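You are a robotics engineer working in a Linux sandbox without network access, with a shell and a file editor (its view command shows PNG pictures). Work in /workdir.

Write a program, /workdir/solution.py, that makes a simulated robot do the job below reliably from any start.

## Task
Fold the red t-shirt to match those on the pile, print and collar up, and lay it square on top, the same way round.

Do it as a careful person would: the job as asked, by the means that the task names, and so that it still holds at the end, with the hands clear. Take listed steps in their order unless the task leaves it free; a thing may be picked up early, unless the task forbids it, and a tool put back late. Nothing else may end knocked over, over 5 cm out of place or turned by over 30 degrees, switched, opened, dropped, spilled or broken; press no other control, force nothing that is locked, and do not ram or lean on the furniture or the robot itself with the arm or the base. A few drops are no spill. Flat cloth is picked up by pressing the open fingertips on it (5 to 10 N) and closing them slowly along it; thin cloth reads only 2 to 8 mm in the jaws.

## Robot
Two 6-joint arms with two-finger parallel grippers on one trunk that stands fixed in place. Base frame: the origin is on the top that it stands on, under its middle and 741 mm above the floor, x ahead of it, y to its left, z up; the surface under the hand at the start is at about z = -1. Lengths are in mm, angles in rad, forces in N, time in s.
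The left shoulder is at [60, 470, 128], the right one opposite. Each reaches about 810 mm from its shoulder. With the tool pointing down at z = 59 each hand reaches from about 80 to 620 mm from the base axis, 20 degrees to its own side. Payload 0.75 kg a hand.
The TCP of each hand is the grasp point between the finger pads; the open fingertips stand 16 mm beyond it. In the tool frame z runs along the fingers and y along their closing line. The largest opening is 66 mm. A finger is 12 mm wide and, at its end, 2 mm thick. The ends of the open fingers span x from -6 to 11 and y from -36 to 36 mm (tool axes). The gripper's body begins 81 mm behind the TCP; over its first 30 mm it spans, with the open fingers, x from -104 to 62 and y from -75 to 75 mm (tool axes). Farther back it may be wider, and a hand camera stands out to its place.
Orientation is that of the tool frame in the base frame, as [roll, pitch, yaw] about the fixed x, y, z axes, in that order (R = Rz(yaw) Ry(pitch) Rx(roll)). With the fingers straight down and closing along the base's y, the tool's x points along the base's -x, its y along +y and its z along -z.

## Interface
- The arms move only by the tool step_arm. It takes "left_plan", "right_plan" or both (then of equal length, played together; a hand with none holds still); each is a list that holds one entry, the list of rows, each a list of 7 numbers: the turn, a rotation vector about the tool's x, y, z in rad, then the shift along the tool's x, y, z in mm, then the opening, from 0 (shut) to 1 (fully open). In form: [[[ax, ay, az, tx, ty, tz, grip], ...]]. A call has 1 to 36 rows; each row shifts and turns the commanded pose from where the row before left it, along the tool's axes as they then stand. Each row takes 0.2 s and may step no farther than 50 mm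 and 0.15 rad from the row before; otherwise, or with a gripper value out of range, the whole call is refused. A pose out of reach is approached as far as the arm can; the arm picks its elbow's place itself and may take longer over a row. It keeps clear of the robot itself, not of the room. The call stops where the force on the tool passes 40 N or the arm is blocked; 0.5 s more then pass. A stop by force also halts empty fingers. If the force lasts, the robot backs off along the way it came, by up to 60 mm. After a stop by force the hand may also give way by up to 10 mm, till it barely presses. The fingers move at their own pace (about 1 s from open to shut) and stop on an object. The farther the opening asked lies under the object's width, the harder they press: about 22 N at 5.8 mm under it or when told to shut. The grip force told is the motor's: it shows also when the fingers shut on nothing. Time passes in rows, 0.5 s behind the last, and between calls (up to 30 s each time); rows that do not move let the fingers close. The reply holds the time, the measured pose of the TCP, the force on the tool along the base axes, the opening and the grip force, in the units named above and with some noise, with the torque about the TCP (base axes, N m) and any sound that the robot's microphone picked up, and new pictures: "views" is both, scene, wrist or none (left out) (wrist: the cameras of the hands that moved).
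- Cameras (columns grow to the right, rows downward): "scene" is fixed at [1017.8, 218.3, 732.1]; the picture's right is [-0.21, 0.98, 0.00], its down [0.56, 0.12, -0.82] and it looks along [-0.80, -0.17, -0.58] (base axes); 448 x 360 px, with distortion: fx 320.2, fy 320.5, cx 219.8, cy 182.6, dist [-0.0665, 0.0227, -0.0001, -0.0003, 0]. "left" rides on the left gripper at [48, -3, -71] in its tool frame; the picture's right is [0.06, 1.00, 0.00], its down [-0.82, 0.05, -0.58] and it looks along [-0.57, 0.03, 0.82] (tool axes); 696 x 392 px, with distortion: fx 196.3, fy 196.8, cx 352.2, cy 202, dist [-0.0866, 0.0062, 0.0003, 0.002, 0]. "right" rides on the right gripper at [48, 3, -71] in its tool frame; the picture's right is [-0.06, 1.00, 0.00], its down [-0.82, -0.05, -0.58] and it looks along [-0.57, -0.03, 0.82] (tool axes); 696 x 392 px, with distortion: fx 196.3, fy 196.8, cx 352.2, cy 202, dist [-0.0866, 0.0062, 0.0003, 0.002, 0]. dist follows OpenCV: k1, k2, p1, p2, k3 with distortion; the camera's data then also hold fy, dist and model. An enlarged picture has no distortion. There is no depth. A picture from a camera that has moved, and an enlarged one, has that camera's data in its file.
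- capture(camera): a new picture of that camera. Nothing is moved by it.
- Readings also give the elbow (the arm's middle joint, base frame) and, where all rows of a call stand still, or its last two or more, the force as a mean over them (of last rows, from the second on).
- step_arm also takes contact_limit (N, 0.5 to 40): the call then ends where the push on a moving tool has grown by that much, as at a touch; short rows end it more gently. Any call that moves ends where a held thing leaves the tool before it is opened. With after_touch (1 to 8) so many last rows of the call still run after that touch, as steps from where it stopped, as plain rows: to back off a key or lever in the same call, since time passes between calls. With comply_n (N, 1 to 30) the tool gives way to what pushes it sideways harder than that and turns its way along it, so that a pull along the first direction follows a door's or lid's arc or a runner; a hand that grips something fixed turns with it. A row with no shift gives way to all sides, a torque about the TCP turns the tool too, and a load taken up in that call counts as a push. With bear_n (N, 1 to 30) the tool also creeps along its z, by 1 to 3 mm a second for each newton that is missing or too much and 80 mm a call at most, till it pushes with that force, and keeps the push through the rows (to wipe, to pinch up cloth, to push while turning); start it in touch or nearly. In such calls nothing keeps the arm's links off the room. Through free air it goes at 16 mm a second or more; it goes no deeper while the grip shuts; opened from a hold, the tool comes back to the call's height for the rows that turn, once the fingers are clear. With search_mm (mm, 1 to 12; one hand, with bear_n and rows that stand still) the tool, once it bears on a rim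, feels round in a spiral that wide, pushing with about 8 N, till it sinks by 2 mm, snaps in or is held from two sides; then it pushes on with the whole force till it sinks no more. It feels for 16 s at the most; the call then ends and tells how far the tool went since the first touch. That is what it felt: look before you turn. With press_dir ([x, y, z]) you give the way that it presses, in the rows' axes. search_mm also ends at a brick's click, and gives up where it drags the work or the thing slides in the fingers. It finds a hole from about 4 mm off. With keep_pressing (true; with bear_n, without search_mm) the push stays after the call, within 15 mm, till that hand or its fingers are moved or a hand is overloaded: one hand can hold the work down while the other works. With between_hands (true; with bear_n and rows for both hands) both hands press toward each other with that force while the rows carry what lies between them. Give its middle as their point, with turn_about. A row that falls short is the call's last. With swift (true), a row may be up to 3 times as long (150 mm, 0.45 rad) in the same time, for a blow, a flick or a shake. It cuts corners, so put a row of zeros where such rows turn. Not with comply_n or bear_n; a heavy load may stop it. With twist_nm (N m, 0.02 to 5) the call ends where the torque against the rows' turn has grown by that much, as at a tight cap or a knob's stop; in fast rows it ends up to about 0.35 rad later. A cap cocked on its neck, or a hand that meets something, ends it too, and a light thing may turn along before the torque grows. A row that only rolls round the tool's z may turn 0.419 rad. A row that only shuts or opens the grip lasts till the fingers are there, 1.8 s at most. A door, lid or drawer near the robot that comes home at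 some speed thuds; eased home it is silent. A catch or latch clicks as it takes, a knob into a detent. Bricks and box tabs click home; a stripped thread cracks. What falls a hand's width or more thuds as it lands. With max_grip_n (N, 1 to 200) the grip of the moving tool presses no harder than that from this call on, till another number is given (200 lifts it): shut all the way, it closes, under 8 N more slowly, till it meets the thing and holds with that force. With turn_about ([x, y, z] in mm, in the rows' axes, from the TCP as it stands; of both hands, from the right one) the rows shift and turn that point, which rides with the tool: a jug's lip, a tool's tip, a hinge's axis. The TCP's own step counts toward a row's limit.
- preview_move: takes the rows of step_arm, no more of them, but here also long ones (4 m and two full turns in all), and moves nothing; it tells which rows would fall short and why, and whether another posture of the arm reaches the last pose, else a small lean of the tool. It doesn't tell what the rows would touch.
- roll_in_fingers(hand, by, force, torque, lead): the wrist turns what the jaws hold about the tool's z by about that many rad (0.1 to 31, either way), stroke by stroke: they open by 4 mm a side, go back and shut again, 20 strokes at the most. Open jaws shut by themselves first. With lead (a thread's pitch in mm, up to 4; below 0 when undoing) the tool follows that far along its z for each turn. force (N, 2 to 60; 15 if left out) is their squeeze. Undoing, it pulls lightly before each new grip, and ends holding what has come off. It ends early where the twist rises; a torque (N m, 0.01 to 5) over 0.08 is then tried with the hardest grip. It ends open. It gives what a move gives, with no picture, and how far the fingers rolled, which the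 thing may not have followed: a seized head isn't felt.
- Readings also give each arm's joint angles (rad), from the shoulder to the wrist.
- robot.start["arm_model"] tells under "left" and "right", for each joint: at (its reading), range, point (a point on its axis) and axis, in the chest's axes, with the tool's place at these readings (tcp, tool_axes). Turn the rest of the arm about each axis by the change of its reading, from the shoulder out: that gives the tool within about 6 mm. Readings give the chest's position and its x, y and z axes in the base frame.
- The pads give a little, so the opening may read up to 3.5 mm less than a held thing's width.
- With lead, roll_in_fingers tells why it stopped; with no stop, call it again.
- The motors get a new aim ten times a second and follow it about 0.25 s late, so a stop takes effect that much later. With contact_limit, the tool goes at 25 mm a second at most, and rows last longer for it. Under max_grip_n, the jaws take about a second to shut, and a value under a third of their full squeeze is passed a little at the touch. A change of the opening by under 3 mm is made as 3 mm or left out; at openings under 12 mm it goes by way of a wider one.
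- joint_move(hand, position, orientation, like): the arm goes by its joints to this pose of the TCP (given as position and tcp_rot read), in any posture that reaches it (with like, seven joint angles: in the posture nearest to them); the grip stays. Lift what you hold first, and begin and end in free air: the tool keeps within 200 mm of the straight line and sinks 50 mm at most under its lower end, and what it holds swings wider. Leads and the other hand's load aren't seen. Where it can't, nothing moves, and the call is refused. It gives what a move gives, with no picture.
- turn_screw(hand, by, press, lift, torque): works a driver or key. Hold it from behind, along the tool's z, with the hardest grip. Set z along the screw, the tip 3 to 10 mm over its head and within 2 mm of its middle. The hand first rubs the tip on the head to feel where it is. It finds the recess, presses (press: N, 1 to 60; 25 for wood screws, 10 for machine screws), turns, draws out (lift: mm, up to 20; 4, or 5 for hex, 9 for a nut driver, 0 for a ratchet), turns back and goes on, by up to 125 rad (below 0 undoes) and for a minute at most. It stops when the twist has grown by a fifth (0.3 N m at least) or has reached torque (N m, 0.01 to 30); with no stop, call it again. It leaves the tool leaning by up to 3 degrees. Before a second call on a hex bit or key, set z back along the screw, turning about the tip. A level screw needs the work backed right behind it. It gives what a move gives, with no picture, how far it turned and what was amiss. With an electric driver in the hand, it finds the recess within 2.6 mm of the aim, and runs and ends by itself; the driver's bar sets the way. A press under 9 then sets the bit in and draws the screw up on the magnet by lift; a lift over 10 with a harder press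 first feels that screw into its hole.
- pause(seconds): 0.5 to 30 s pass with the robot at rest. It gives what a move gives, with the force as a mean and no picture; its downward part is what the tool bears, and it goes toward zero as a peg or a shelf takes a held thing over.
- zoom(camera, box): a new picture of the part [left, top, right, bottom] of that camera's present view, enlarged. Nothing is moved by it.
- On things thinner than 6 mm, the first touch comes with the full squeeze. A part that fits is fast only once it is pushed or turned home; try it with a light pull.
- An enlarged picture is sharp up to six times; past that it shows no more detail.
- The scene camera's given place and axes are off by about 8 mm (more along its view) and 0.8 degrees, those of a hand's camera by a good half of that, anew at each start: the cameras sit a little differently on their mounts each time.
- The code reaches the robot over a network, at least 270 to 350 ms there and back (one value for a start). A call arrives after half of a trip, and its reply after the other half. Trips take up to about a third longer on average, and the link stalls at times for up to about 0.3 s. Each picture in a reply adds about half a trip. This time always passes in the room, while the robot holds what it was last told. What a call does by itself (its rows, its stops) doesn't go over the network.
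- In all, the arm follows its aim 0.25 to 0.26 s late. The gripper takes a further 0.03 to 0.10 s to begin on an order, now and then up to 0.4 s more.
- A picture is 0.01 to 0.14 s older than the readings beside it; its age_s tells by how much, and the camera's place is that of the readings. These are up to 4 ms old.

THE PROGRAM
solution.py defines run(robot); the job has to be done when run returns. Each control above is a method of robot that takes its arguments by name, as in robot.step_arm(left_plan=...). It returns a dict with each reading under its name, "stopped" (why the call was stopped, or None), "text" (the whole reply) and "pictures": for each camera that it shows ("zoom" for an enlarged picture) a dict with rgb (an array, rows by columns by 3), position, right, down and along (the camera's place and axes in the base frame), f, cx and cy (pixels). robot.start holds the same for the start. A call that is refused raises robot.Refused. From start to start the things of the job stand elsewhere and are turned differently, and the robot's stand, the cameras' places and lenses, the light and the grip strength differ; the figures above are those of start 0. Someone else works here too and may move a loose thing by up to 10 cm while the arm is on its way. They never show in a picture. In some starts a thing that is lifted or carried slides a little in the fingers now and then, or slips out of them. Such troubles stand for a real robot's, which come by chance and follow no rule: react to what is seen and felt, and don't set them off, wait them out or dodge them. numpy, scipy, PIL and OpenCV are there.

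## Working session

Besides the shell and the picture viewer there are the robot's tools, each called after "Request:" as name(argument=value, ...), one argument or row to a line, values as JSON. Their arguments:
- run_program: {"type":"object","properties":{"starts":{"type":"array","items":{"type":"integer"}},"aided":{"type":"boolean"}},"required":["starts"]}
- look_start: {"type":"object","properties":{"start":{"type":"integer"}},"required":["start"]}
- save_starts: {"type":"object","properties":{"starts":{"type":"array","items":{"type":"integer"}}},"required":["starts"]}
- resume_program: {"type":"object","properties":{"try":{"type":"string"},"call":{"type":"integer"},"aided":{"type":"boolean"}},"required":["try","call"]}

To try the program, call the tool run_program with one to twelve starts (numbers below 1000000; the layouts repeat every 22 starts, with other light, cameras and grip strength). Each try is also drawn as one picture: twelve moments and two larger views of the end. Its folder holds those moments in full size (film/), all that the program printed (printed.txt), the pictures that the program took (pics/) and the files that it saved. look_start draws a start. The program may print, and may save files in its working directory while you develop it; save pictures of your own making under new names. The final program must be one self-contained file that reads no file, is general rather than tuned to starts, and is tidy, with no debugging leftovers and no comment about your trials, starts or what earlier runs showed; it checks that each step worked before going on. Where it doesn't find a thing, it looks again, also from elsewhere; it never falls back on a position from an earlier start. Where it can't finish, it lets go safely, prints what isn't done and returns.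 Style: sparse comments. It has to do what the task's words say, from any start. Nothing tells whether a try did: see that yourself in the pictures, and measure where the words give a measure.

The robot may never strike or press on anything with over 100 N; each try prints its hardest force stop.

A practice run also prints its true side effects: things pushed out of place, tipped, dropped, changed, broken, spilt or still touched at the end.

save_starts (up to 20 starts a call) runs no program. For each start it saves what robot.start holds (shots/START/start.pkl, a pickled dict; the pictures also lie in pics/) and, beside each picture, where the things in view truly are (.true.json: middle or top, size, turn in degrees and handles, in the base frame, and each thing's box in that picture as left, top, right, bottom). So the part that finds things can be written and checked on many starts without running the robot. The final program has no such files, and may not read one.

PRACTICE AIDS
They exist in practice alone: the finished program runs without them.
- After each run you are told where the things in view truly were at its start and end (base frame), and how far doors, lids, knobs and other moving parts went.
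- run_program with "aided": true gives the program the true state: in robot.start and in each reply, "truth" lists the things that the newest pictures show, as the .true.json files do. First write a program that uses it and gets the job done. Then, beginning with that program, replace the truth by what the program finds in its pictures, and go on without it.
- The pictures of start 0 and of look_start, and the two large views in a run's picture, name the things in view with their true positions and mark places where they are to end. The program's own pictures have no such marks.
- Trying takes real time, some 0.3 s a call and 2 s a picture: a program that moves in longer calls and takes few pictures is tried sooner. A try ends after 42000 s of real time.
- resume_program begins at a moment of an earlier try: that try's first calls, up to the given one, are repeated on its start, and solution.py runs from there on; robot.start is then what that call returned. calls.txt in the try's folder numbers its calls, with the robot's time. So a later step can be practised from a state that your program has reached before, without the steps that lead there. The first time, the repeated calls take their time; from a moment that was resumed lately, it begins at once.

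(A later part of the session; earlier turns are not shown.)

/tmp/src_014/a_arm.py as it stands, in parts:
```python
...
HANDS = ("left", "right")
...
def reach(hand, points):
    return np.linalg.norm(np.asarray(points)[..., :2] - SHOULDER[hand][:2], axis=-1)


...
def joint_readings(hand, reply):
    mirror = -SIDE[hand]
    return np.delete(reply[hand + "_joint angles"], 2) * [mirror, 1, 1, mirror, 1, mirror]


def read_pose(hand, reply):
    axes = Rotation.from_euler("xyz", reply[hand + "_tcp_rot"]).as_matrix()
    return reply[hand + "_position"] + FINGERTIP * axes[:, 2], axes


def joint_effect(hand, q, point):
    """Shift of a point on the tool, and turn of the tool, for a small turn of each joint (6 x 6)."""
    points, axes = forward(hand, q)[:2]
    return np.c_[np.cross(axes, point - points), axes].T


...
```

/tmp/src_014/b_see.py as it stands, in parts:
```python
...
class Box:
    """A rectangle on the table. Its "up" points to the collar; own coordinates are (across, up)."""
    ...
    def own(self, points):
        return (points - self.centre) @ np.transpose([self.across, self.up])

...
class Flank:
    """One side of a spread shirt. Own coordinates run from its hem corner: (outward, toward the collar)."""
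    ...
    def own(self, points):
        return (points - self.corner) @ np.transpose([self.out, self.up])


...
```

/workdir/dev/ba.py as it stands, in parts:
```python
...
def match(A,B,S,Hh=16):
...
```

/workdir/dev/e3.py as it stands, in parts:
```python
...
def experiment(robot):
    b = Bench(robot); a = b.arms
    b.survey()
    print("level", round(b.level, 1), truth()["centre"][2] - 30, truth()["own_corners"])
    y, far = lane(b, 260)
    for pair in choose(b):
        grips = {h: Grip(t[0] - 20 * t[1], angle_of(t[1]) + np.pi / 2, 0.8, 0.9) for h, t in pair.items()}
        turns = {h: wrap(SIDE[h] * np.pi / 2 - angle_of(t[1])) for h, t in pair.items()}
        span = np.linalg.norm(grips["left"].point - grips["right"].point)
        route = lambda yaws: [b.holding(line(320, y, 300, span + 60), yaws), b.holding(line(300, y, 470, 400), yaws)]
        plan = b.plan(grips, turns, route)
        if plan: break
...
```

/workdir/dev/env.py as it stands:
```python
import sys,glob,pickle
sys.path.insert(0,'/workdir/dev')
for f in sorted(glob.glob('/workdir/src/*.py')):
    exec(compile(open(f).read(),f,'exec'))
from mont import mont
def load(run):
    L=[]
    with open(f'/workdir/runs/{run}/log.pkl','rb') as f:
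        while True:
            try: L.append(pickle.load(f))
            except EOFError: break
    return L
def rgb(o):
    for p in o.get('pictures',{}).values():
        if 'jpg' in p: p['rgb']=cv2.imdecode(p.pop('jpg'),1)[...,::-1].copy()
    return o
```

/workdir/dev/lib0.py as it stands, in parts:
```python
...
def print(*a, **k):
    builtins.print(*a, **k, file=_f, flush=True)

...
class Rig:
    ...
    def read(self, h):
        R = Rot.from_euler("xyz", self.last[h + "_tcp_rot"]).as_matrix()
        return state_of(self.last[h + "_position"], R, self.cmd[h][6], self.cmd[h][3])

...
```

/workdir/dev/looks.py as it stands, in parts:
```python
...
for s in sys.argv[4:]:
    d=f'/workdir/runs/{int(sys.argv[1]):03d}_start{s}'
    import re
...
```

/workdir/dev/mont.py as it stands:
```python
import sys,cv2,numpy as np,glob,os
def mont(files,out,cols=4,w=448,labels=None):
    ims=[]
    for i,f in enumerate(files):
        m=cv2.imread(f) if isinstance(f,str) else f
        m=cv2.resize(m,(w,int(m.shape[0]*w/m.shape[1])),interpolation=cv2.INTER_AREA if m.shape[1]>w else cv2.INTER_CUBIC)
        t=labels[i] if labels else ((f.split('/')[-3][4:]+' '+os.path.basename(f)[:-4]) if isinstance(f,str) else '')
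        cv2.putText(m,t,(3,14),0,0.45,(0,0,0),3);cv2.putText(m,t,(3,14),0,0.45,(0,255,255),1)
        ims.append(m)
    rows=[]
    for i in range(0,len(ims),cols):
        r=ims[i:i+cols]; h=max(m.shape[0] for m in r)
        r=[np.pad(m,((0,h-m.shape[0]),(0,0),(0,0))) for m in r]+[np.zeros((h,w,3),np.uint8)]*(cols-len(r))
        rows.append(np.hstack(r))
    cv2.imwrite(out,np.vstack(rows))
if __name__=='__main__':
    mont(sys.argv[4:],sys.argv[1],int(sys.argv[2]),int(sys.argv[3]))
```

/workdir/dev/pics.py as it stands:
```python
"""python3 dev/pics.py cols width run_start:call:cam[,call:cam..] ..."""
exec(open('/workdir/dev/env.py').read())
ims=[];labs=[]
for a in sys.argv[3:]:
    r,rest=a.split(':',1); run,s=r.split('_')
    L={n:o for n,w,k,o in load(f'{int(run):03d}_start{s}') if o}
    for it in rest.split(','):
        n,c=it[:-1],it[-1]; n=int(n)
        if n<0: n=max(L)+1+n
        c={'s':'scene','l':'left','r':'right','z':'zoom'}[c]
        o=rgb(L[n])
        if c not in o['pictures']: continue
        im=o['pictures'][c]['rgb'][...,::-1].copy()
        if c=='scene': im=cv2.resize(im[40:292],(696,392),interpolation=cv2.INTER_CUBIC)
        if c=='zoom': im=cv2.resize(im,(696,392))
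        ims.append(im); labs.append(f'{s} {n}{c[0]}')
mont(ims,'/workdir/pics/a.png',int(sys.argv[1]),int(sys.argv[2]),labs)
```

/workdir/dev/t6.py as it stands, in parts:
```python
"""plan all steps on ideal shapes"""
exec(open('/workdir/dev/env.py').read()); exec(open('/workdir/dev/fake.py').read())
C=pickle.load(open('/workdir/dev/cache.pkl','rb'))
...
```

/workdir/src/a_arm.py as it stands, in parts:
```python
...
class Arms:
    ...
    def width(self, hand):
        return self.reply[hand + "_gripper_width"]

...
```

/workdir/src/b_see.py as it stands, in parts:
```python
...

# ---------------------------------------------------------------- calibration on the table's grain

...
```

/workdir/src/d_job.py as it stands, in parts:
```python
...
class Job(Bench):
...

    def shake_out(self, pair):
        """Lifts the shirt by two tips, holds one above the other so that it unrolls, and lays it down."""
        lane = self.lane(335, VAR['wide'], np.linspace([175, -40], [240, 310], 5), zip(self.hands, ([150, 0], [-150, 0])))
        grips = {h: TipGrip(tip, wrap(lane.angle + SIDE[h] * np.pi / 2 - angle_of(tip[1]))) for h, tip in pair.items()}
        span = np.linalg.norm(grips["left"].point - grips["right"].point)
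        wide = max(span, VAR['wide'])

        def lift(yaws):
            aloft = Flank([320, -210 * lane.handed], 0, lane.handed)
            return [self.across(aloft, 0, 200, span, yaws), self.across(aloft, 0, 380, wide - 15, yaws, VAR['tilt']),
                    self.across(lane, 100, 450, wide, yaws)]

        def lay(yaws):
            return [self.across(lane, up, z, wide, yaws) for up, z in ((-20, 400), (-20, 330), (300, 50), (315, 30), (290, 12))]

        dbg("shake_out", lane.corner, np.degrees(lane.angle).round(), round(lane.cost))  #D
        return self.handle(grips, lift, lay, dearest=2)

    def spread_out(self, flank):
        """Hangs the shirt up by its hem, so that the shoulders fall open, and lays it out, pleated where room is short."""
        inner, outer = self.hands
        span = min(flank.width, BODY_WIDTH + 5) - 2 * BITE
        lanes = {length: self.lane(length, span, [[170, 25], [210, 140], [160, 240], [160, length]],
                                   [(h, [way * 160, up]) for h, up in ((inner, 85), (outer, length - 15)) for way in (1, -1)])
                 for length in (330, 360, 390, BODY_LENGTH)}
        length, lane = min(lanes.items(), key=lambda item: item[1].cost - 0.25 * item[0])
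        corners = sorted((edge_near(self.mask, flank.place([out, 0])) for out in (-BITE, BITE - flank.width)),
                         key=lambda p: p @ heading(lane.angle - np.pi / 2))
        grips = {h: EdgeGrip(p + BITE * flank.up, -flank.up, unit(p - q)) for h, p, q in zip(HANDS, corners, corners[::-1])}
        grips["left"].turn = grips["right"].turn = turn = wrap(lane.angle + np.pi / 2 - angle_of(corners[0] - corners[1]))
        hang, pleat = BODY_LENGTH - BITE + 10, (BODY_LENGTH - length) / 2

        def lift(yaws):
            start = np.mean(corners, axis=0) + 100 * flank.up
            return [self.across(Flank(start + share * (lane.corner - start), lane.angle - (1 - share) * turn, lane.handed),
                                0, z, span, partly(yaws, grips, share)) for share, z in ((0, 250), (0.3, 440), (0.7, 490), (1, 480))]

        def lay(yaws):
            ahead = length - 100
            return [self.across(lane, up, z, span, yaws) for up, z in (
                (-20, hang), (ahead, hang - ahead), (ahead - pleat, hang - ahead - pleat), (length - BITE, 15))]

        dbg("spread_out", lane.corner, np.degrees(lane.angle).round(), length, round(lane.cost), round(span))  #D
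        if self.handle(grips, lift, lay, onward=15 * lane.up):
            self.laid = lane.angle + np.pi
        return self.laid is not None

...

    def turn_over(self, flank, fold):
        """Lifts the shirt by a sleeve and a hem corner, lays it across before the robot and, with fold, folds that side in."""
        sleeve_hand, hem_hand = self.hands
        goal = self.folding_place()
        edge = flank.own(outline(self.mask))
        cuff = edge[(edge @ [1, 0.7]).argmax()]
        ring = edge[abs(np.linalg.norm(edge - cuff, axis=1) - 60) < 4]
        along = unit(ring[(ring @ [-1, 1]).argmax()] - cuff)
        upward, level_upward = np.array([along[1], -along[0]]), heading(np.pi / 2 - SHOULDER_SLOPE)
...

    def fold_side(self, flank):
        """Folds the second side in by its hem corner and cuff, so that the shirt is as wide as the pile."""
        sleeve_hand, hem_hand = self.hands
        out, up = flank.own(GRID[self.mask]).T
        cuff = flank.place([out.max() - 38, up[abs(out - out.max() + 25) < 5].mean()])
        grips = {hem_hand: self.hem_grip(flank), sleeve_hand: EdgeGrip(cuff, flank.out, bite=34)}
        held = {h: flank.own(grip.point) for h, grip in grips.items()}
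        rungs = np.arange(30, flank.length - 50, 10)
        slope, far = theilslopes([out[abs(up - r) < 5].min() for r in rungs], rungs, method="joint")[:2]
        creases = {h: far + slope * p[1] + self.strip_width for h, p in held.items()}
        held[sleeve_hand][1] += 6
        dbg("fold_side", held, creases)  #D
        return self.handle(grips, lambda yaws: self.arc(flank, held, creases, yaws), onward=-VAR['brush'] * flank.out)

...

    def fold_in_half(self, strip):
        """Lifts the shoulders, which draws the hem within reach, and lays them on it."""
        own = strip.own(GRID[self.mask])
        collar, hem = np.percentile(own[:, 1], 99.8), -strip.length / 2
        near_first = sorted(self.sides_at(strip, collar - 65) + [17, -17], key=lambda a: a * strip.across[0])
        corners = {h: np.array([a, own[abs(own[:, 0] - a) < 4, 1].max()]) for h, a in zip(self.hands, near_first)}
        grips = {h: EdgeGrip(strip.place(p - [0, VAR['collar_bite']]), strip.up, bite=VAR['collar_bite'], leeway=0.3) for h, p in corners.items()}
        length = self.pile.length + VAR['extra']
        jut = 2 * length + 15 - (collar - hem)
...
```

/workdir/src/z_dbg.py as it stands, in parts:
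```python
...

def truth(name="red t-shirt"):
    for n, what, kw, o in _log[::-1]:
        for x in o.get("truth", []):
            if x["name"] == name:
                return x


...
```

View /workdir/pics/b.png

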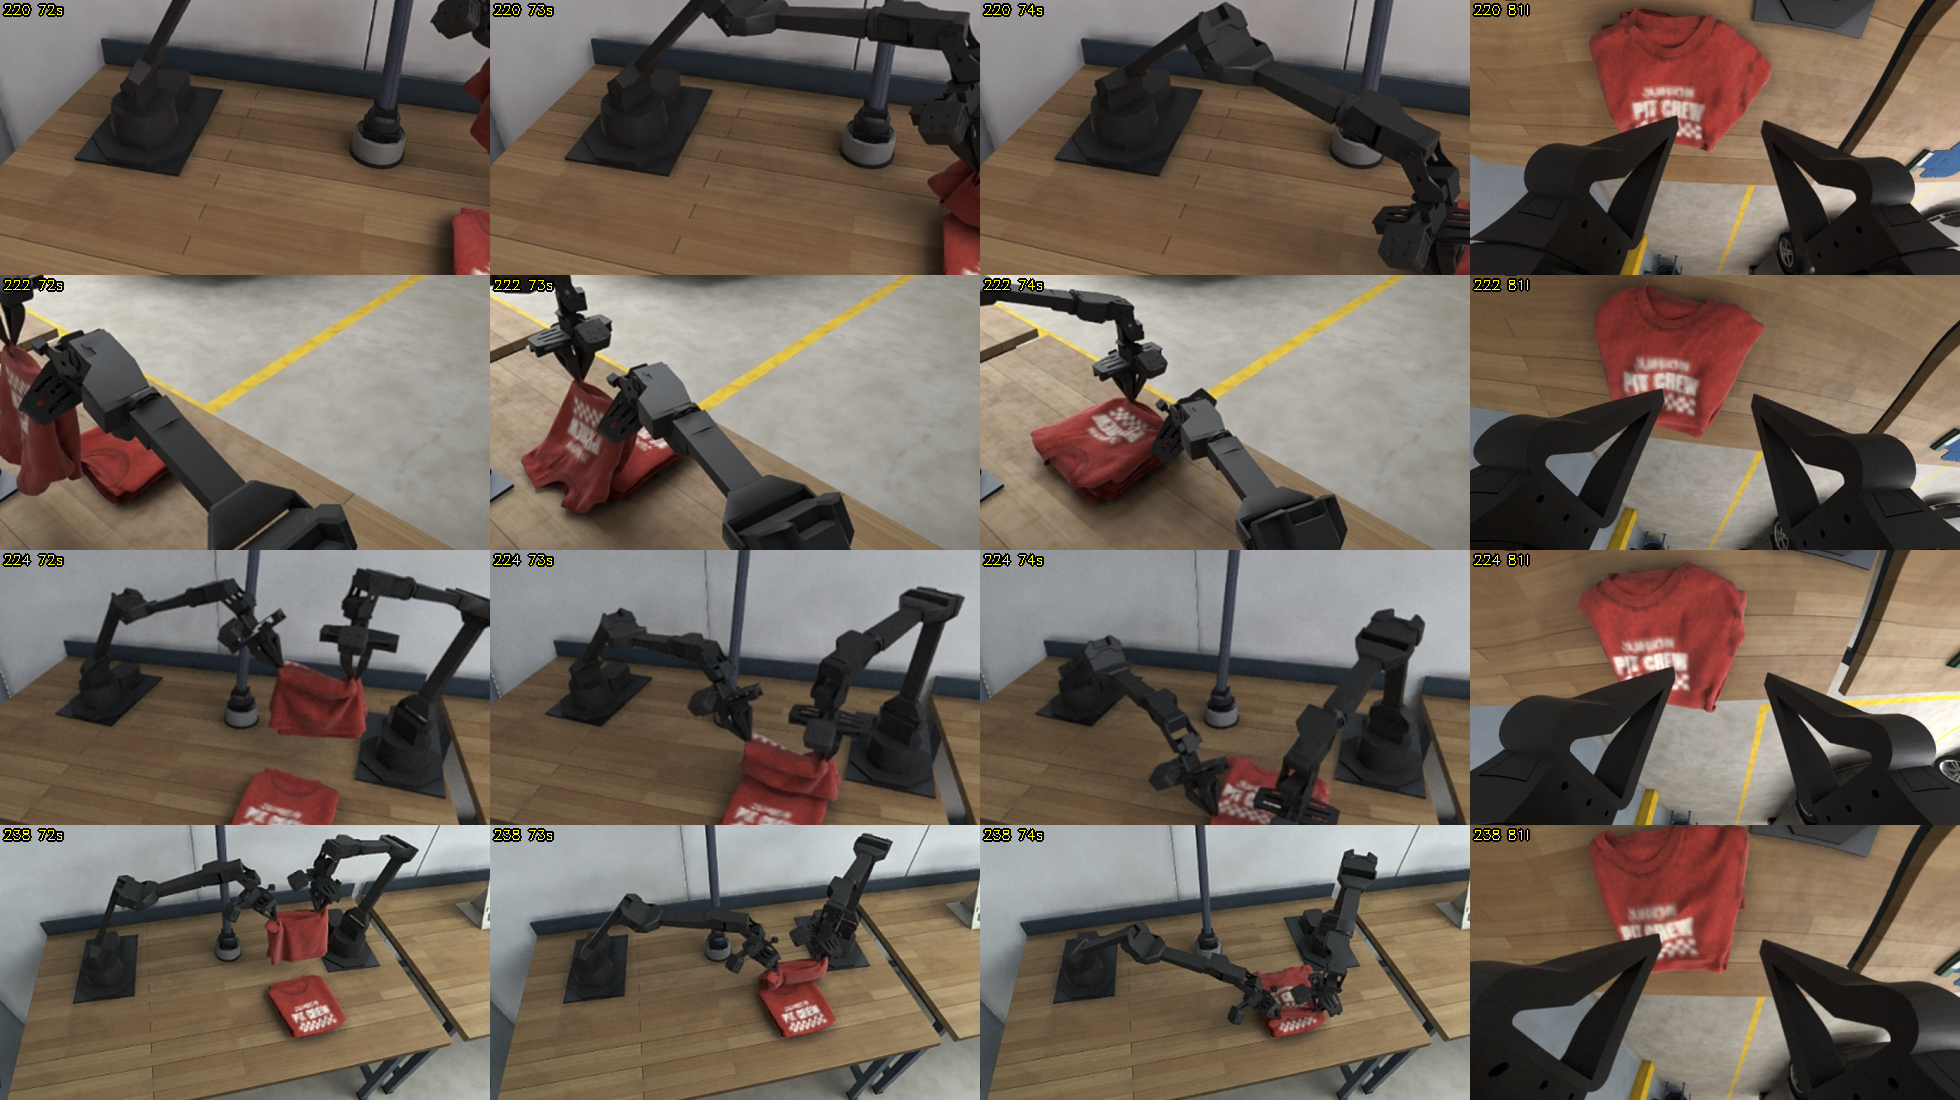

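View /workdir/runs/014_start222/film.png

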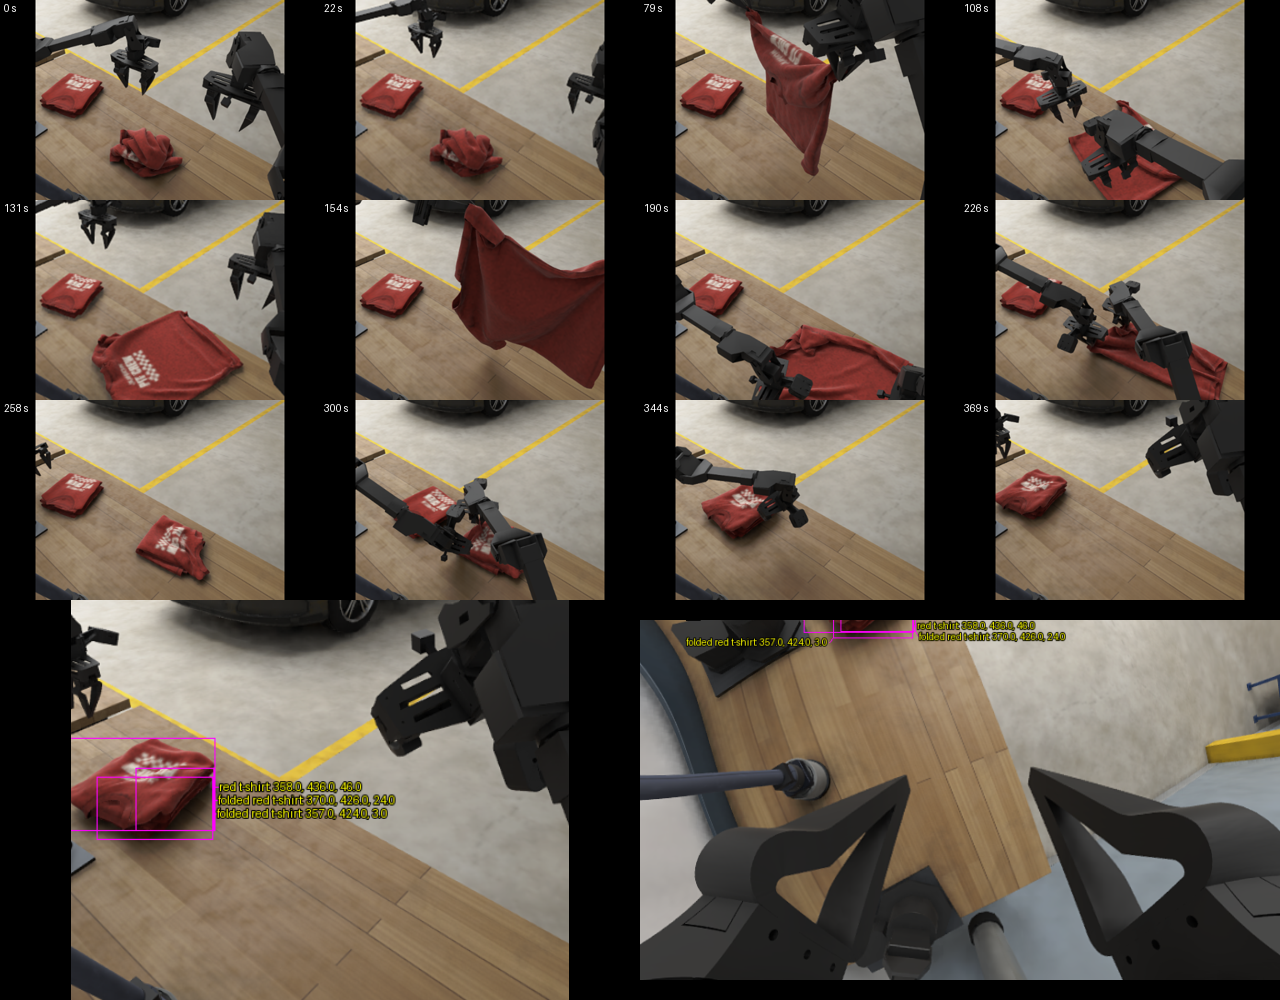

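```bash
cd /workdir && cat > dev/tr.py <<'E'
"""python3 dev/tr.py run starts : true corners at each stage"""
exec(open('/workdir/dev/env.py').read())
import re
I=lambda a:str(np.round(a).astype(int).tolist()).replace(' ','')
for s in sys.argv[2:]:
    r=f'{int(sys.argv[1]):03d}_start{s}'; L=load(r); txt=open(f'runs/{r}/verbose.txt').read()
    who={int(m[1]):m[2] for m in re.finditer(r'^\[(\d+)\] (\S+)',txt,re.M)}
    stage={}; cur=''; goal=None; G={}
    for l in txt.splitlines():
        w=l.split()[0] if l.split() else ''
        if w in('shake_out','spread_out','turn_over','fold_side','fold_in_half','stack'): cur=w
        if w=='turn_over':
            m=re.search(r'\[ *([-\d.]+) +([-\d.]+) *\] ([-\d.]+)',l); a=np.radians(float(m[3])); goal=Flank([float(m[1]),float(m[2])],a,-np.sign(a))
        m=re.match(r'\[(\d+)\]',l)
        if m: stage[int(m[1])]=cur; G[int(m[1])]=goal
    looks={int(m[1]) for m in re.finditer(r'^look (\d+)',txt,re.M)}
    print('==',s); pile=None; seen=set()
    for n,w,k,o in L:
        T=o.get('truth',[]) if o else []
        P=[t for t in T if 'fold' in t['name']]
        if P: p=max(P,key=lambda t:t['centre'][2]); pile=Box(p['centre'][:2],np.radians(p['yaw']+90)); pz=p['centre'][2]+10.5
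        t=[t for t in T if t['name']=='red t-shirt']
        if not t or G.get(n) is None or stage[n] not in os.environ.get('ST','turn_over fold_side fold_in_half stack'): continue
        if not (n in looks and stage[n] not in seen or stage[n] in os.environ.get('ALL','-') and 'carry' in who[n]): continue
        if n in looks: seen={stage[n]}
        t=t[0]; pts=np.array(t['own_corners']+[t['neck']])
        f=pile if stage[n]=='stack' else G[n]; z0=pz if stage[n]=='stack' else pz-42
        print(n,stage[n][:9],*[I([*f.own(p[:2]),p[2]-z0]) for p in pts],'top',round(t['top_z']-z0),*([I(f.own(np.array(t['corners'])[:,:2]))] if stage[n] in('stack','fold_in_half') else []))
E
ALL=stack python3 dev/tr.py 14 220 222 224 235 238 241; ST=turn_over python3 dev/tr.py 14 227 228 230 239; grep -h "^fold_side" runs/014_start{220,222,224,235,238,241}/verbose.txt | sed -E 's/([0-9]+)\.[0-9]+/\1/g; s/np.float64|array//g'; echo; ST=turn_over python3 dev/tr.py 13 5 14 121 16 61 110 113 116 119 122 123 2>&1 | grep -v ==
```

```text
== 220
42 turn_over [-159,22,16] [-323,-17,2] [-430,324,8] [-215,331,10] [-216,441,8] top 40
50 fold_side [-165,18,16] [-197,-7,18] [-148,336,26] [-207,337,4] [-221,447,4] top 40
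59 fold_in_h [-175,241,10] [-195,216,12] [-243,305,18] [-145,321,14] [-199,253,42] top 62 [[-89,227],[-86,423],[-296,401],[-262,197]]
71 stack [-347,-192,-32] [-383,-185,-30] [-327,-96,-26] [-262,-178,-28] [-357,-175,-2] top 30 [[-317,-274],[-149,-175],[-257,-5],[-433,-138]]
72 stack [-46,214,76] [125,139,20] [115,151,84] [-45,208,164] [-10,224,72] top 262 [[120,108],[158,223],[-131,247],[-78,144]]
73 stack [-50,131,-6] [122,117,-40] [136,96,-32] [-48,73,32] [-6,136,-24] top 140 [[102,7],[177,125],[-138,122],[-82,10]]
74 stack [-39,97,8] [124,96,-40] [140,67,-28] [-38,26,10] [8,114,4] top 40 [[95,-115],[182,77],[-106,94],[-87,-115]]
81 stack [-39,97,8] [125,96,-40] [140,67,-28] [-38,26,10] [8,114,4] top 42 [[103,-113],[182,77],[-132,67],[-87,-118]]
== 222
42 turn_over [-144,16,16] [-305,-15,2] [-415,333,2] [-196,326,6] [-229,377,18] top 42
50 fold_side [-162,16,18] [-204,3,14] [-168,368,32] [-185,328,4] [-211,394,18] top 42
60 fold_in_h [-172,257,6] [-204,243,8] [-200,272,8] [-178,299,6] [-187,208,8] top 48 [[-108,224],[-64,416],[-263,423],[-267,179]]
71 stack [-364,-81,-36] [-387,-52,-32] [-358,-48,-32] [-325,-63,-36] [-415,-77,-34] top 2 [[-368,-159],[-184,-129],[-241,52],[-463,-9]]
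72 stack [-13,174,44] [90,162,62] [74,162,72] [-2,204,98] [19,204,28] top 260 [[-77,143],[138,162],[132,228],[-85,231]]
73 stack [-34,141,-18] [85,124,-20] [70,123,-10] [-11,131,6] [11,159,-40] top 140 [[-91,17],[121,55],[130,178],[-106,144]]
74 stack [-31,101,4] [94,81,8] [76,76,8] [-11,71,16] [17,130,-16] top 38 [[88,-98],[148,118],[-89,114],[-93,-95]]
81 stack [-31,101,4] [93,82,8] [76,76,8] [-11,71,16] [16,129,-16] top 38 [[86,-112],[147,118],[-89,114],[-101,-95]]
== 224
50 turn_over [-136,8,16] [-315,42,2] [-368,367,0] [-158,379,10] [-172,405,20] top 54
58 fold_side [-144,9,14] [-224,36,14] [-167,355,24] [-127,373,12] [-140,401,22] top 50
68 fold_in_h [-153,212,10] [-230,256,12] [-181,300,12] [-170,327,8] [-145,239,10] top 50 [[-46,406],[-243,435],[-253,198],[-89,198]]
71 stack [-401,-123,-30] [-380,-36,-32] [-325,-71,-30] [-297,-73,-36] [-373,-124,-32] top 8 [[-191,-169],[-211,19],[-442,-31],[-396,-188]]
72 stack [-62,195,52] [102,190,110] [42,196,142] [4,210,86] [-23,225,58] top 262 [[91,133],[108,241],[-119,223],[-101,164]]
73 stack [-65,130,-16] [102,96,8] [44,79,24] [-3,127,-4] [-26,134,-34] top 140 [[92,8],[104,137],[-125,136],[-84,17]]
74 stack [-67,105,12] [106,56,8] [45,38,14] [2,86,6] [-27,122,-4] top 50 [[89,-121],[122,107],[-110,92],[-85,-111]]
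81 stack [-67,105,12] [107,56,8] [45,38,14] [2,86,6] [-27,121,-4] top 48 [[98,-120],[121,107],[-109,93],[-84,-111]]
== 235
42 turn_over [-145,11,14] [-309,-2,2] [-411,344,10] [-204,323,12] [-178,443,2] top 52
50 fold_side [-169,5,14] [-217,7,8] [-184,351,20] [-200,318,10] [-181,443,2] top 42
60 fold_in_h [-201,223,12] [-255,230,8] [-198,273,14] [-200,336,16] [-172,200,6] top 42 [[-89,220],[-99,418],[-327,400],[-284,180]]
72 stack [-416,-111,-28] [-441,-57,-34] [-374,-84,-28] [-320,-51,-26] [-420,-148,-32] top 4 [[-352,-212],[-202,-101],[-326,90],[-489,-56]]
73 stack [-67,216,-32] [139,192,16] [80,191,84] [-60,217,96] [-42,229,68] top 252 [[150,145],[124,255],[-141,266],[-156,232]]
74 stack [-61,203,-34] [144,161,-26] [83,125,2] [-62,128,10] [-46,156,0] top 140 [[104,13],[160,149],[-82,196],[-159,89]]
75 stack [-37,150,-6] [150,108,-34] [95,61,12] [-59,66,16] [-39,98,16] top 42 [[108,-102],[160,101],[-77,149],[-105,-95]]
82 stack [-38,150,-6] [150,108,-32] [95,62,12] [-59,66,16] [-39,98,16] top 42 [[106,-105],[160,101],[-77,150],[-112,-92]]
== 238
42 turn_over [-136,14,16] [-316,17,2] [-398,360,2] [-193,316,20] [-158,455,2] top 40
50 fold_side [-148,5,20] [-201,19,8] [-126,354,28] [-186,317,18] [-151,458,2] top 54
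60 fold_in_h [-144,235,14] [-195,256,8] [-232,325,10] [-167,367,8] [-146,219,18] top 56 [[-76,231],[-56,441],[-260,447],[-237,212]]
71 stack [-396,-65,-30] [-382,-14,-34] [-314,28,-32] [-270,-33,-34] [-411,-62,-32] top 10 [[-399,-137],[-191,-124],[-218,74],[-422,34]]
72 stack [10,190,32] [122,160,48] [127,169,118] [12,183,156] [4,229,38] top 264 [[-100,166],[140,136],[125,231],[-75,209]]
73 stack [2,144,-38] [129,109,-38] [133,78,22] [9,72,42] [4,147,-40] top 154 [[-97,37],[117,36],[131,167],[-73,159]]
74 stack [6,122,4] [130,89,-32] [133,22,-24] [19,12,6] [11,132,0] top 42 [[-95,-80],[108,-82],[149,111],[-75,136]]
81 stack [5,123,4] [131,89,-32] [133,23,-24] [21,11,6] [10,132,2] top 34 [[-100,-87],[100,-104],[145,114],[-78,134]]
== 241
42 turn_over [-141,-2,30] [-313,-25,2] [-441,322,2] [-197,326,6] [-197,433,4] top 38
50 fold_side [-160,-9,30] [-218,-14,12] [-130,345,34] [-211,323,6] [-211,429,4] top 40
59 fold_in_h [-171,221,16] [-223,212,8] [-298,266,0] [-166,264,10] [-204,202,38] top 44 [[-99,205],[-90,401],[-289,391],[-264,155]]
75 stack [-409,-150,-26] [-439,-102,-34] [-416,-12,-42] [-368,-138,-32] [-457,-144,-28] top -2 [[-391,-225],[-221,-150],[-300,21],[-507,-72]]
76 stack [-58,149,26] [98,131,56] [125,141,66] [-36,163,42] [29,171,16] top 266 [[136,113],[121,205],[-105,215],[-89,134]]
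77 stack [-60,120,-20] [102,111,-12] [120,106,-22] [-33,126,-32] [28,152,-38] top 144 [[118,28],[129,170],[-113,165],[-93,31]]
78 stack [-61,110,0] [108,85,0] [125,84,-18] [-31,115,0] [23,129,-20] top 38 [[109,-99],[134,133],[-130,119],[-96,-85]]
85 stack [-61,110,0] [108,85,0] [125,84,-18] [-31,115,0] [23,128,-20] top 32 [[110,-105],[134,133],[-130,119],[-95,-89]]
== 227
50 turn_over [-136,17,12] [-305,14,2] [-426,380,2] [-157,331,8] [-188,468,2] top 28
== 228
42 turn_over [-137,11,26] [-322,23,2] [-385,368,10] [-208,318,12] [-174,324,6] top 40
== 230
49 turn_over [-134,5,20] [-293,13,2] [-404,363,2] [-223,323,8] [-173,316,6] top 46
== 239
42 turn_over [-140,-13,12] [-303,8,2] [-412,356,10] [-173,350,12] [-190,404,16] top 46
fold_side {'right': ([-31,  28]), 'left': ([ 52, 350 ])} {'right': (-80), 'left': (-71)}
fold_side {'right': ([-34,  29]), 'left': ([ 35, 350])} {'right': (-74), 'left': (-81)}
fold_side {'right': ([-29,  29]), 'left': ([ 68, 332])} {'right': (-67), 'left': (-16)}
fold_side {'right': ([-31,  29]), 'left': ([ 54, 352  ])} {'right': (-66), 'left': (-37)}
fold_side {'right': ([-31 ,  29]), 'left': ([ 62, 345])} {'right': (-76), 'left': (-50)}
fold_side {'right': ([-32,  29]), 'left': ([ 64, 351])} {'right': (-66), 'left': (-69)}

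52 turn_over [-120,18,10] [-323,-4,2] [-354,315,2] [-120,376,6] [-203,437,6] top 36
50 turn_over [-133,7,26] [-336,20,4] [-299,384,2] [-145,343,12] [-162,442,16] top 42
51 turn_over [-136,5,20] [-339,11,2] [-341,369,6] [-114,352,12] [-173,444,18] top 40
Traceback (most recent call last):
  File "/workdir/dev/tr.py", line 6, in <module>
    r=f'{int(sys.argv[1]):03d}_start{s}'; L=load(r); txt=open(f'runs/{r}/verbose.txt').read()
                                            ~~~~^^^
  File "<string>", line 8, in load
FileNotFoundError: [Errno 2] No such file or directory: '/workdir/runs/013_start110/log.pkl'
```

```bash
cd /workdir && cat > dev/tr2.py <<'E'
"""true corners during the spread, in the lane's frame"""
exec(open('/workdir/dev/env.py').read())
import re
I=lambda a:str(np.round(a).astype(int).tolist()).replace(' ','')
for s in sys.argv[2:]:
    r=f'{int(sys.argv[1]):03d}_start{s}'; L=load(r); txt=open(f'runs/{r}/verbose.txt').read()
    m=re.search(r'^spread_out \[ *([-\d.]+) +([-\d.]+) *\] ([-\d.]+) (\d+)(.*?)^look (\d+)',txt,re.M|re.S)
    if not m: continue
    a=np.radians(float(m[3])); f=Flank([float(m[1]),float(m[2])],a,1); lev=[l[2] for l in L if l[1]=='calibration'][0][1]
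    ns=[int(x) for x in re.findall(r'^\[(\d+)\] carry<handle',m[5],re.M)][:-1]+[int(m[6])]
    print('==',s,I(f.corner),m[3],m[4],end=' ')
    for n,w,k,o in L:
        t=[t for t in (o.get('truth',[]) if o else []) if t['name']=='red t-shirt']
        if n in ns and t:
            t=t[0]; print('|',n,*[I([*f.own(np.array(p[:2])),p[2]-lev]) for p in t['own_corners']+[t['neck']]],end=' ')
    print()
E
python3 dev/tr2.py 14 220 222 224 227 228 230 235 238 239 241; python3 dev/pics.py 3 640 14_220:28s,28l,31r 14_238:27s,28s,31r 14_228:27s,28s,31r
```

```text
== 220 [180,-22] -25.0 390 | 27 [-168,-8,486] [150,-1,477] [153,-52,104] [-179,-57,111] [-19,-24,32] | 32 [-161,382,34] [147,374,23] [191,32,29] [-215,10,1] [8,-14,9] 
== 222 [150,-22] -20.0 390 | 27 [-172,-16,486] [153,-1,472] [159,-36,99] [-193,-52,106] [-3,-32,32] | 32 [-161,372,18] [146,395,9] [195,26,22] [-205,-8,1] [27,-2,3] 
== 224 [172,-30] -30.0 360 | 35 [-173,-6,490] [156,9,473] [181,-21,98] [-183,-49,131] [-6,-34,33] | 40 [-170,372,11] [157,350,-34] [149,44,60] [-222,21,10] [5,27,0] 
== 227 [188,-22] -35.0 330 | 35 [-162,-11,467] [153,-7,477] [167,-33,96] [-168,-19,122] [13,-27,26] | 40 [-161,333,19] [152,323,-18] [158,-2,24] [-199,43,15] [17,-4,3] 
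== 228 [150,-8] -20.0 360 | 27 [-164,-4,480] [163,-4,468] [146,-36,103] [-202,-64,116] [1,-61,31] | 32 [-156,350,18] [147,330,16] [179,-9,16] [-190,51,-1] [8,16,0] 
== 230 [165,-15] -25.0 390 | 34 [-164,-12,476] [150,-4,472] [138,-35,95] [-175,-28,107] [-7,-21,31] | 39 [-166,363,25] [154,352,15] [164,-5,21] [-188,11,0] [11,4,2] 
== 235 [165,-15] -25.0 390 | 27 [-169,-19,479] [148,-3,474] [164,-26,108] [-196,-48,116] [-13,-39,31] | 32 [-174,377,23] [145,375,14] [156,4,29] [-200,13,0] [6,22,0] 
== 238 [165,-22] -25.0 390 | 27 [-166,-11,475] [156,-9,471] [183,-32,98] [-198,-25,132] [-15,-29,27] | 32 [-160,379,18] [166,381,-19] [159,16,38] [-212,50,13] [9,-4,1] 
== 239 [195,-30] -40.0 330 | 27 [-178,-10,472] [141,-6,465] [173,-27,103] [-194,-46,132] [-23,-37,25] | 32 [-177,314,13] [154,289,28] [181,19,37] [-227,26,7] [4,-15,7] 
== 241 [165,-15] -25.0 390 | 27 [-171,-13,485] [155,-11,479] [158,-57,99] [-190,-23,118] [15,-19,25] | 32 [-149,359,31] [152,371,20] [167,4,19] [-192,8,-1] [40,-22,-2] 
```

View /workdir/pics/a.png

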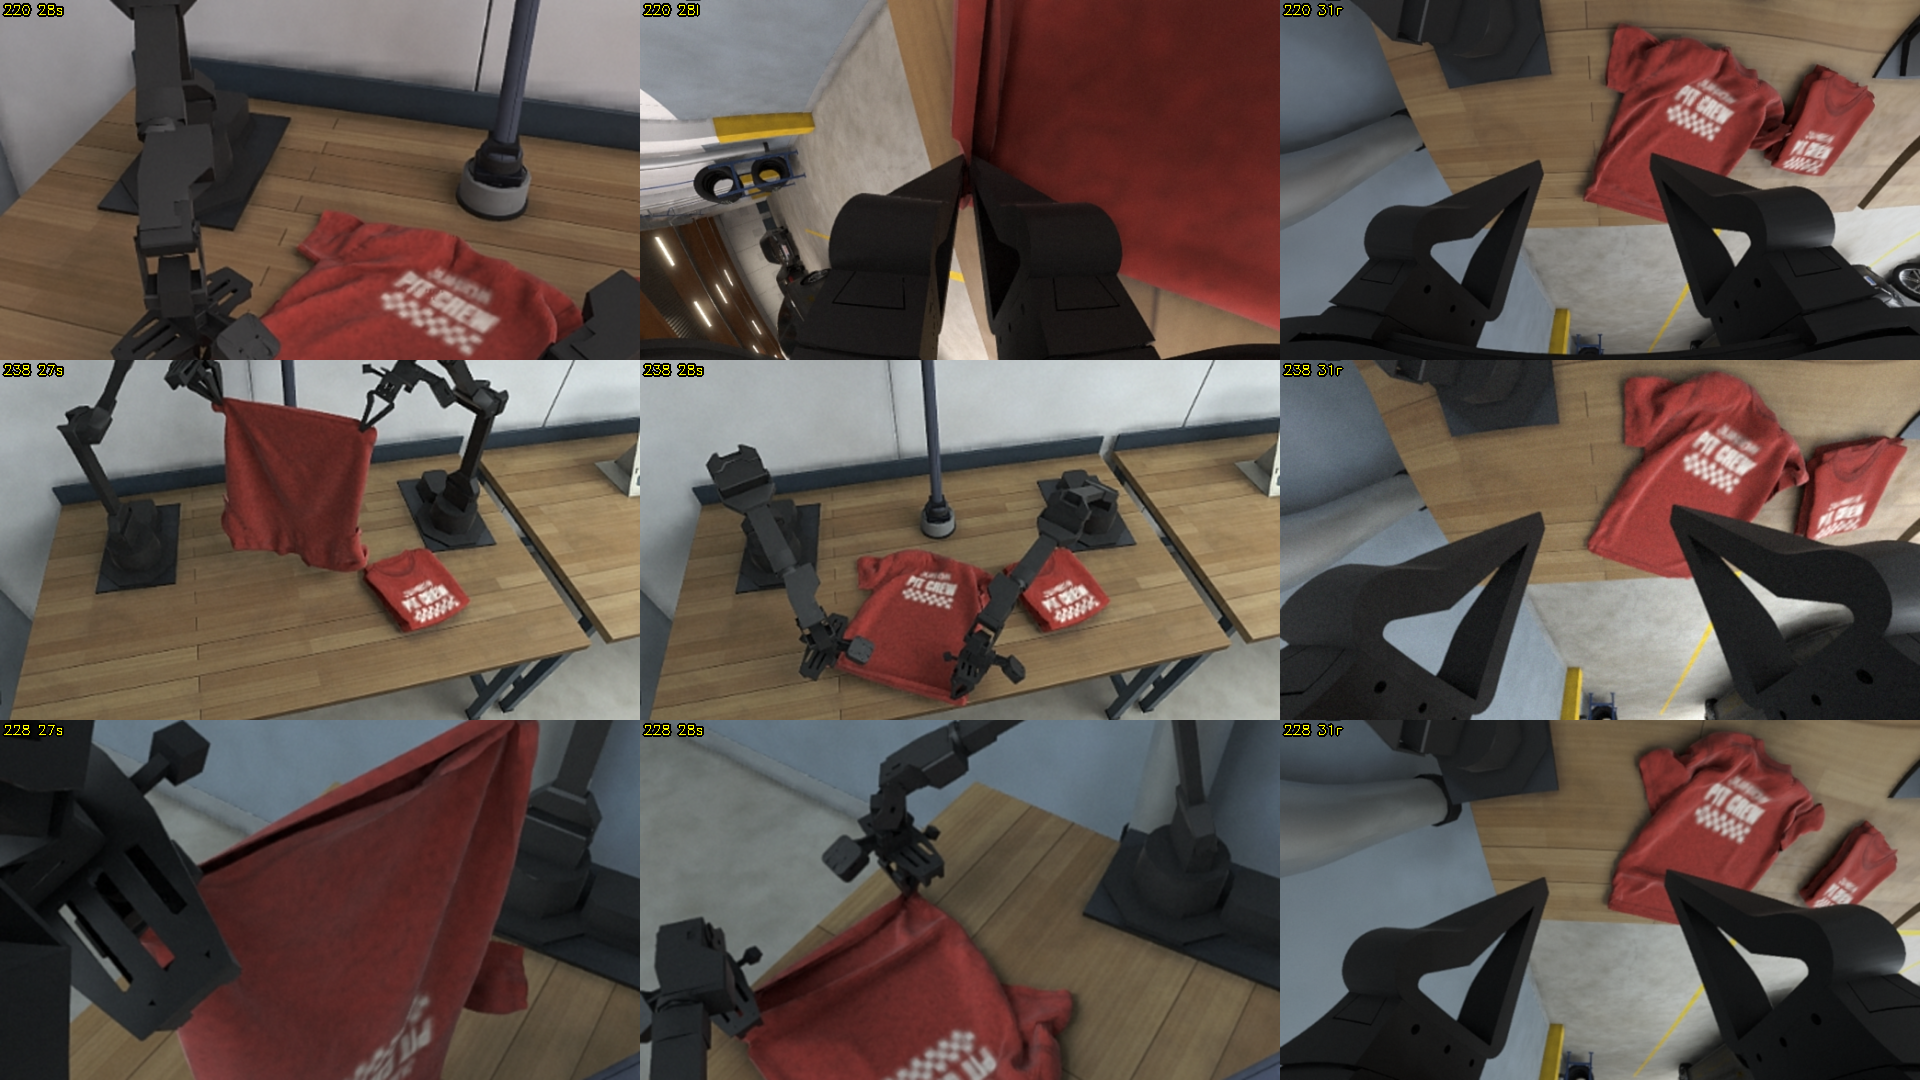

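```bash
cd /workdir && cat > /tmp/t.py <<'E'
exec(open('/workdir/dev/env.py').read())
import re
rows=[]
for d in sorted(glob.glob('runs/014_*')+glob.glob('runs/013_*')):
    L=load(d[5:]); err,lev=[l[2] for l in L if l[1]=='calibration'][0][:2]; fl=[l[2] for l in L if l[1]=='floor'][0][0]
    true=[t['centre'][2]-10.5 for n,w,k,o in L if o for t in o.get('truth',[]) if 'fold' in t['name']]; true=min(true)
    txt=open(d+'/verbose.txt').read(); ns={int(x) for x in re.findall(r'^\[(\d+)\] carry<pinch',txt,re.M)}
    D={n:(k,o) for n,w,k,o in L if o}
    for n in sorted(ns):
        k,o=D[n]; p=D[n-1][1]
        for h in HANDS:
            if h+'_plan' not in k: continue
            R=np.array(k[h+'_plan'][0]); pt,ax=read_pose(h,p)
            e=joint_effect(h,joint_readings(h,p),pt)@err[12*HANDS.index(h):][:6]
            dz=(ax@R[:6,3:6].sum(0))[2]
            rows.append((reach(h,pt),d[5:],n,h[0],round(pt[2]+e[2]+dz-true,1),round(fl-true,1),round(lev-true,1),round(np.arccos(-ax[2,2]),2),round(ax[2,1],2),o[h+'_gripper_width'],(o['stopped'] or '')[:70] if h in (o['stopped'] or '') else ''))
rows.sort()
for r in rows:
    if r[0]<345 or r[-1] or r[-2]<2.5: print(round(r[0]),*r[1:])
print(len(rows))
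E
python3 /tmp/t.py; grep -A3 "^shove" runs/014_start241/verbose.txt | grep -v tour | cut -c1-260; grep "^look" runs/014_start{241,235}/verbose.txt | cut -c14-120 | grep -v "area [1-9]"; grep "^shove" runs/014_start235/verbose.txt | sed -E 's/([0-9]+\.[0-9])[0-9]+/\1/g; s/ +/ /g'
```

```text
shove {'left': array([315.60108146, 477.32772612,   1.68219751,   2.03615859,   0.1570613 ,  -0.31278067,   1.        ])} 162 1 [318. 264.] -193.0
[60] shove<shove_until t=256.7 real=1623 rows=16 | l [295 518  82] e[-1 -6 -1] F[0 0 2] w65.8 | r [ 260 -480  290] e[-1 -3  1] F[1 0 2] w65.6
[61] shove<shove_until t=260.5 real=1628 rows=19 stops so far: 1, the hardest at 40 N stopped in row 12 (left hand): the force on the tool passed its limit at 40 N (the readings are from after the | l [412 384  82] e[-46  44 -80] F[ 4  1 -1] w65.8
SETBACK a move ended early: stopped in row 12 (left hand): the force on the tool passed its limit at 40 N (the readings are from after the stop); the commanded pose is now the measured one
--
shove {'left': array([384.21828632, 421.17658906,   1.68219751,   1.69395247,   0.04299577,  -0.34734905,   1.        ])} 85 0 [323. 257.] -196.0
[65] shove<shove_until t=277.9 real=1647 rows=16 stops so far: 1, the hardest at 40 N | l [379 466  82] e[-2  1  4] F[0 0 2] w65.8 | r [ 260 -480  290] e[0 0 2] F[2 1 2] w65.6
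[66] shove<shove_until t=282.4 real=1652 rows=15 stops so far: 1, the hardest at 40 N | l [431 374  82] e[ -5  -2 -11] F[ 1  0 -3] w65.8
--
shove {'left': array([326.9858351 , 135.57835629,   1.68219751,  -1.75006761,   0.08915629,   0.49198695,   1.        ])} 106 34 [324. 347.] 187.0
[86] shove<shove_until t=353.8 real=2239 rows=16 stops so far: 1, the hardest at 40 N | l [319  91  82] e[ 3  4 -5] F[-4 10 -1] w65.9 | r [ 260 -480  290] e[ 2 -1 -1] F[2 1 3] w65.9
[87] shove<shove_until t=359.1 real=2279 rows=19 stops so far: 1, the hardest at 40 N | l [369 202  82] e[  0   7 -13] F[ 1  0 -4] w65.9
--
shove {'left': array([437.47545983, 395.42270392,   1.68219751,   0.02156054,  -0.49988379,  -0.01077943,   1.        ])} 40 27 [306. 338.] -173.0
[94] shove<shove_until t=383.2 real=2305 rows=16 stops so far: 1, the hardest at 40 N | l [482 396  82] e[-1  3  1] F[-8  1 -1] w65.9 | r [ 260 -480  290] e[ 0 -3  0] F[3 0 2] w65.9
[95] shove<shove_until t=387.7 real=2339 rows=15 stops so far: 1, the hardest at 40 N | l [446 409  82] e[ -4   1 -10] F[ 1  0 -3] w65.9
--
shove {'left': array([335.56775971, 216.62609879,   1.68219751,  -1.50918886,  -0.03078425,   0.49905143,   1.        ])} 34 22 [292. 348.] -171.0
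[102] shove<shove_until t=410.9 real=2616 rows=16 stops so far: 1, the hardest at 40 N | l [338 172  82] e[ 1  3 -1] F[-4  5 -1] w65.9 | r [ 260 -480  290] e[-1 -2  0] F[ 2 -1  3] w65.9
[103] shove<shove_until t=415.4 real=2666 rows=15 stops so far: 1, the hardest at 40 N | l [352 207  82] e[  3   5 -12] F[ 1  0 -4] w65.9
--
shove {'left': array([175.21384753, 277.47167287,   1.68219751,  -3.04170668,   0.49750777,   0.04985998,   1.        ])} 29 19 [304. 345.] -169.0
[110] shove<shove_until t=441.1 real=3085 rows=23 stops so far: 1, the hardest at 40 N | l [130 273  82] e[ 4  5 -3] F[0 3 0] w65.9 | r [ 260 -480  290] e[ 1 -1  1] F[3 0 3] w65.9
[111] shove<shove_until t=445.6 real=3166 rows=15 stops so far: 1, the hardest at 40 N | l [168 263  82] e[ 2  7 -4] F[ 0  0 -3] w65.9
t241/verbose.txt:look 85 area 0.0 pile [329. 252.] 171.0 211 225 36 [ -4. -60.]
t241/verbose.txt:look 93 area 0.0 pile [321. 339.] -179.0 230 226 64 [  3. -16.]
t241/verbose.txt:look 101 area 0.0 pile [292. 333.] -176.0 227 227 64 [  3. -16.]
t241/verbose.txt:look 109 area 0.0 pile [289. 343.] -174.0 228 229 64 [  2. -18.]
t241/verbose.txt:look 117 area 0.0 pile [303. 344.] -173.0 227 226 64 [  3. -16.]
t235/verbose.txt:look 82 area 0.0 pile [373. 250.] 169.0 203 223 36 [ -3. -59.]
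t235/verbose.txt:look 90 area 0.0 pile [414. 428.] 153.0 242 223 54 [-14. -63.]
t235/verbose.txt:look 98 area 0.0 pile [362. 456.] 161.0 243 228 54 [-14. -61.]
t235/verbose.txt:look 106 area 0.0 pile [364. 459.] 161.0 241 229 54 [-15. -62.]
shove {'left': array([406.3, 578.0, 10.6, 1.5, -0.0 , -0.3, 1. ])} 285 1 [361. 244.] 166.0
shove {'left': array([356.8, 120.6, 10.6, -1.8, 0.1, 0.4, 1. ])} 219 14 [389. 457.] 166.0
shove {'left': array([526.2, 392.3, 10.6, -0.4, -0.2, 0.1, 1. ])} 53 25 [375. 450.] 165.0
shove {'left': array([353.3, 324.9, 10.6, -1.9, 0.1, 0.4, 1. ])} 35 24 [368. 469.] 166.0Traceback (most recent call last):
  File "/tmp/t.py", line 5, in <module>
    L=load(d[5:]); err,lev=[l[2] for l in L if l[1]=='calibration'][0][:2]; fl=[l[2] for l in L if l[1]=='floor'][0][0]
                                                                               ~~~~~~~~~~~~~~~~~~~~~~~~~~~~~~~~~~^^^
IndexError: list index out of range
```

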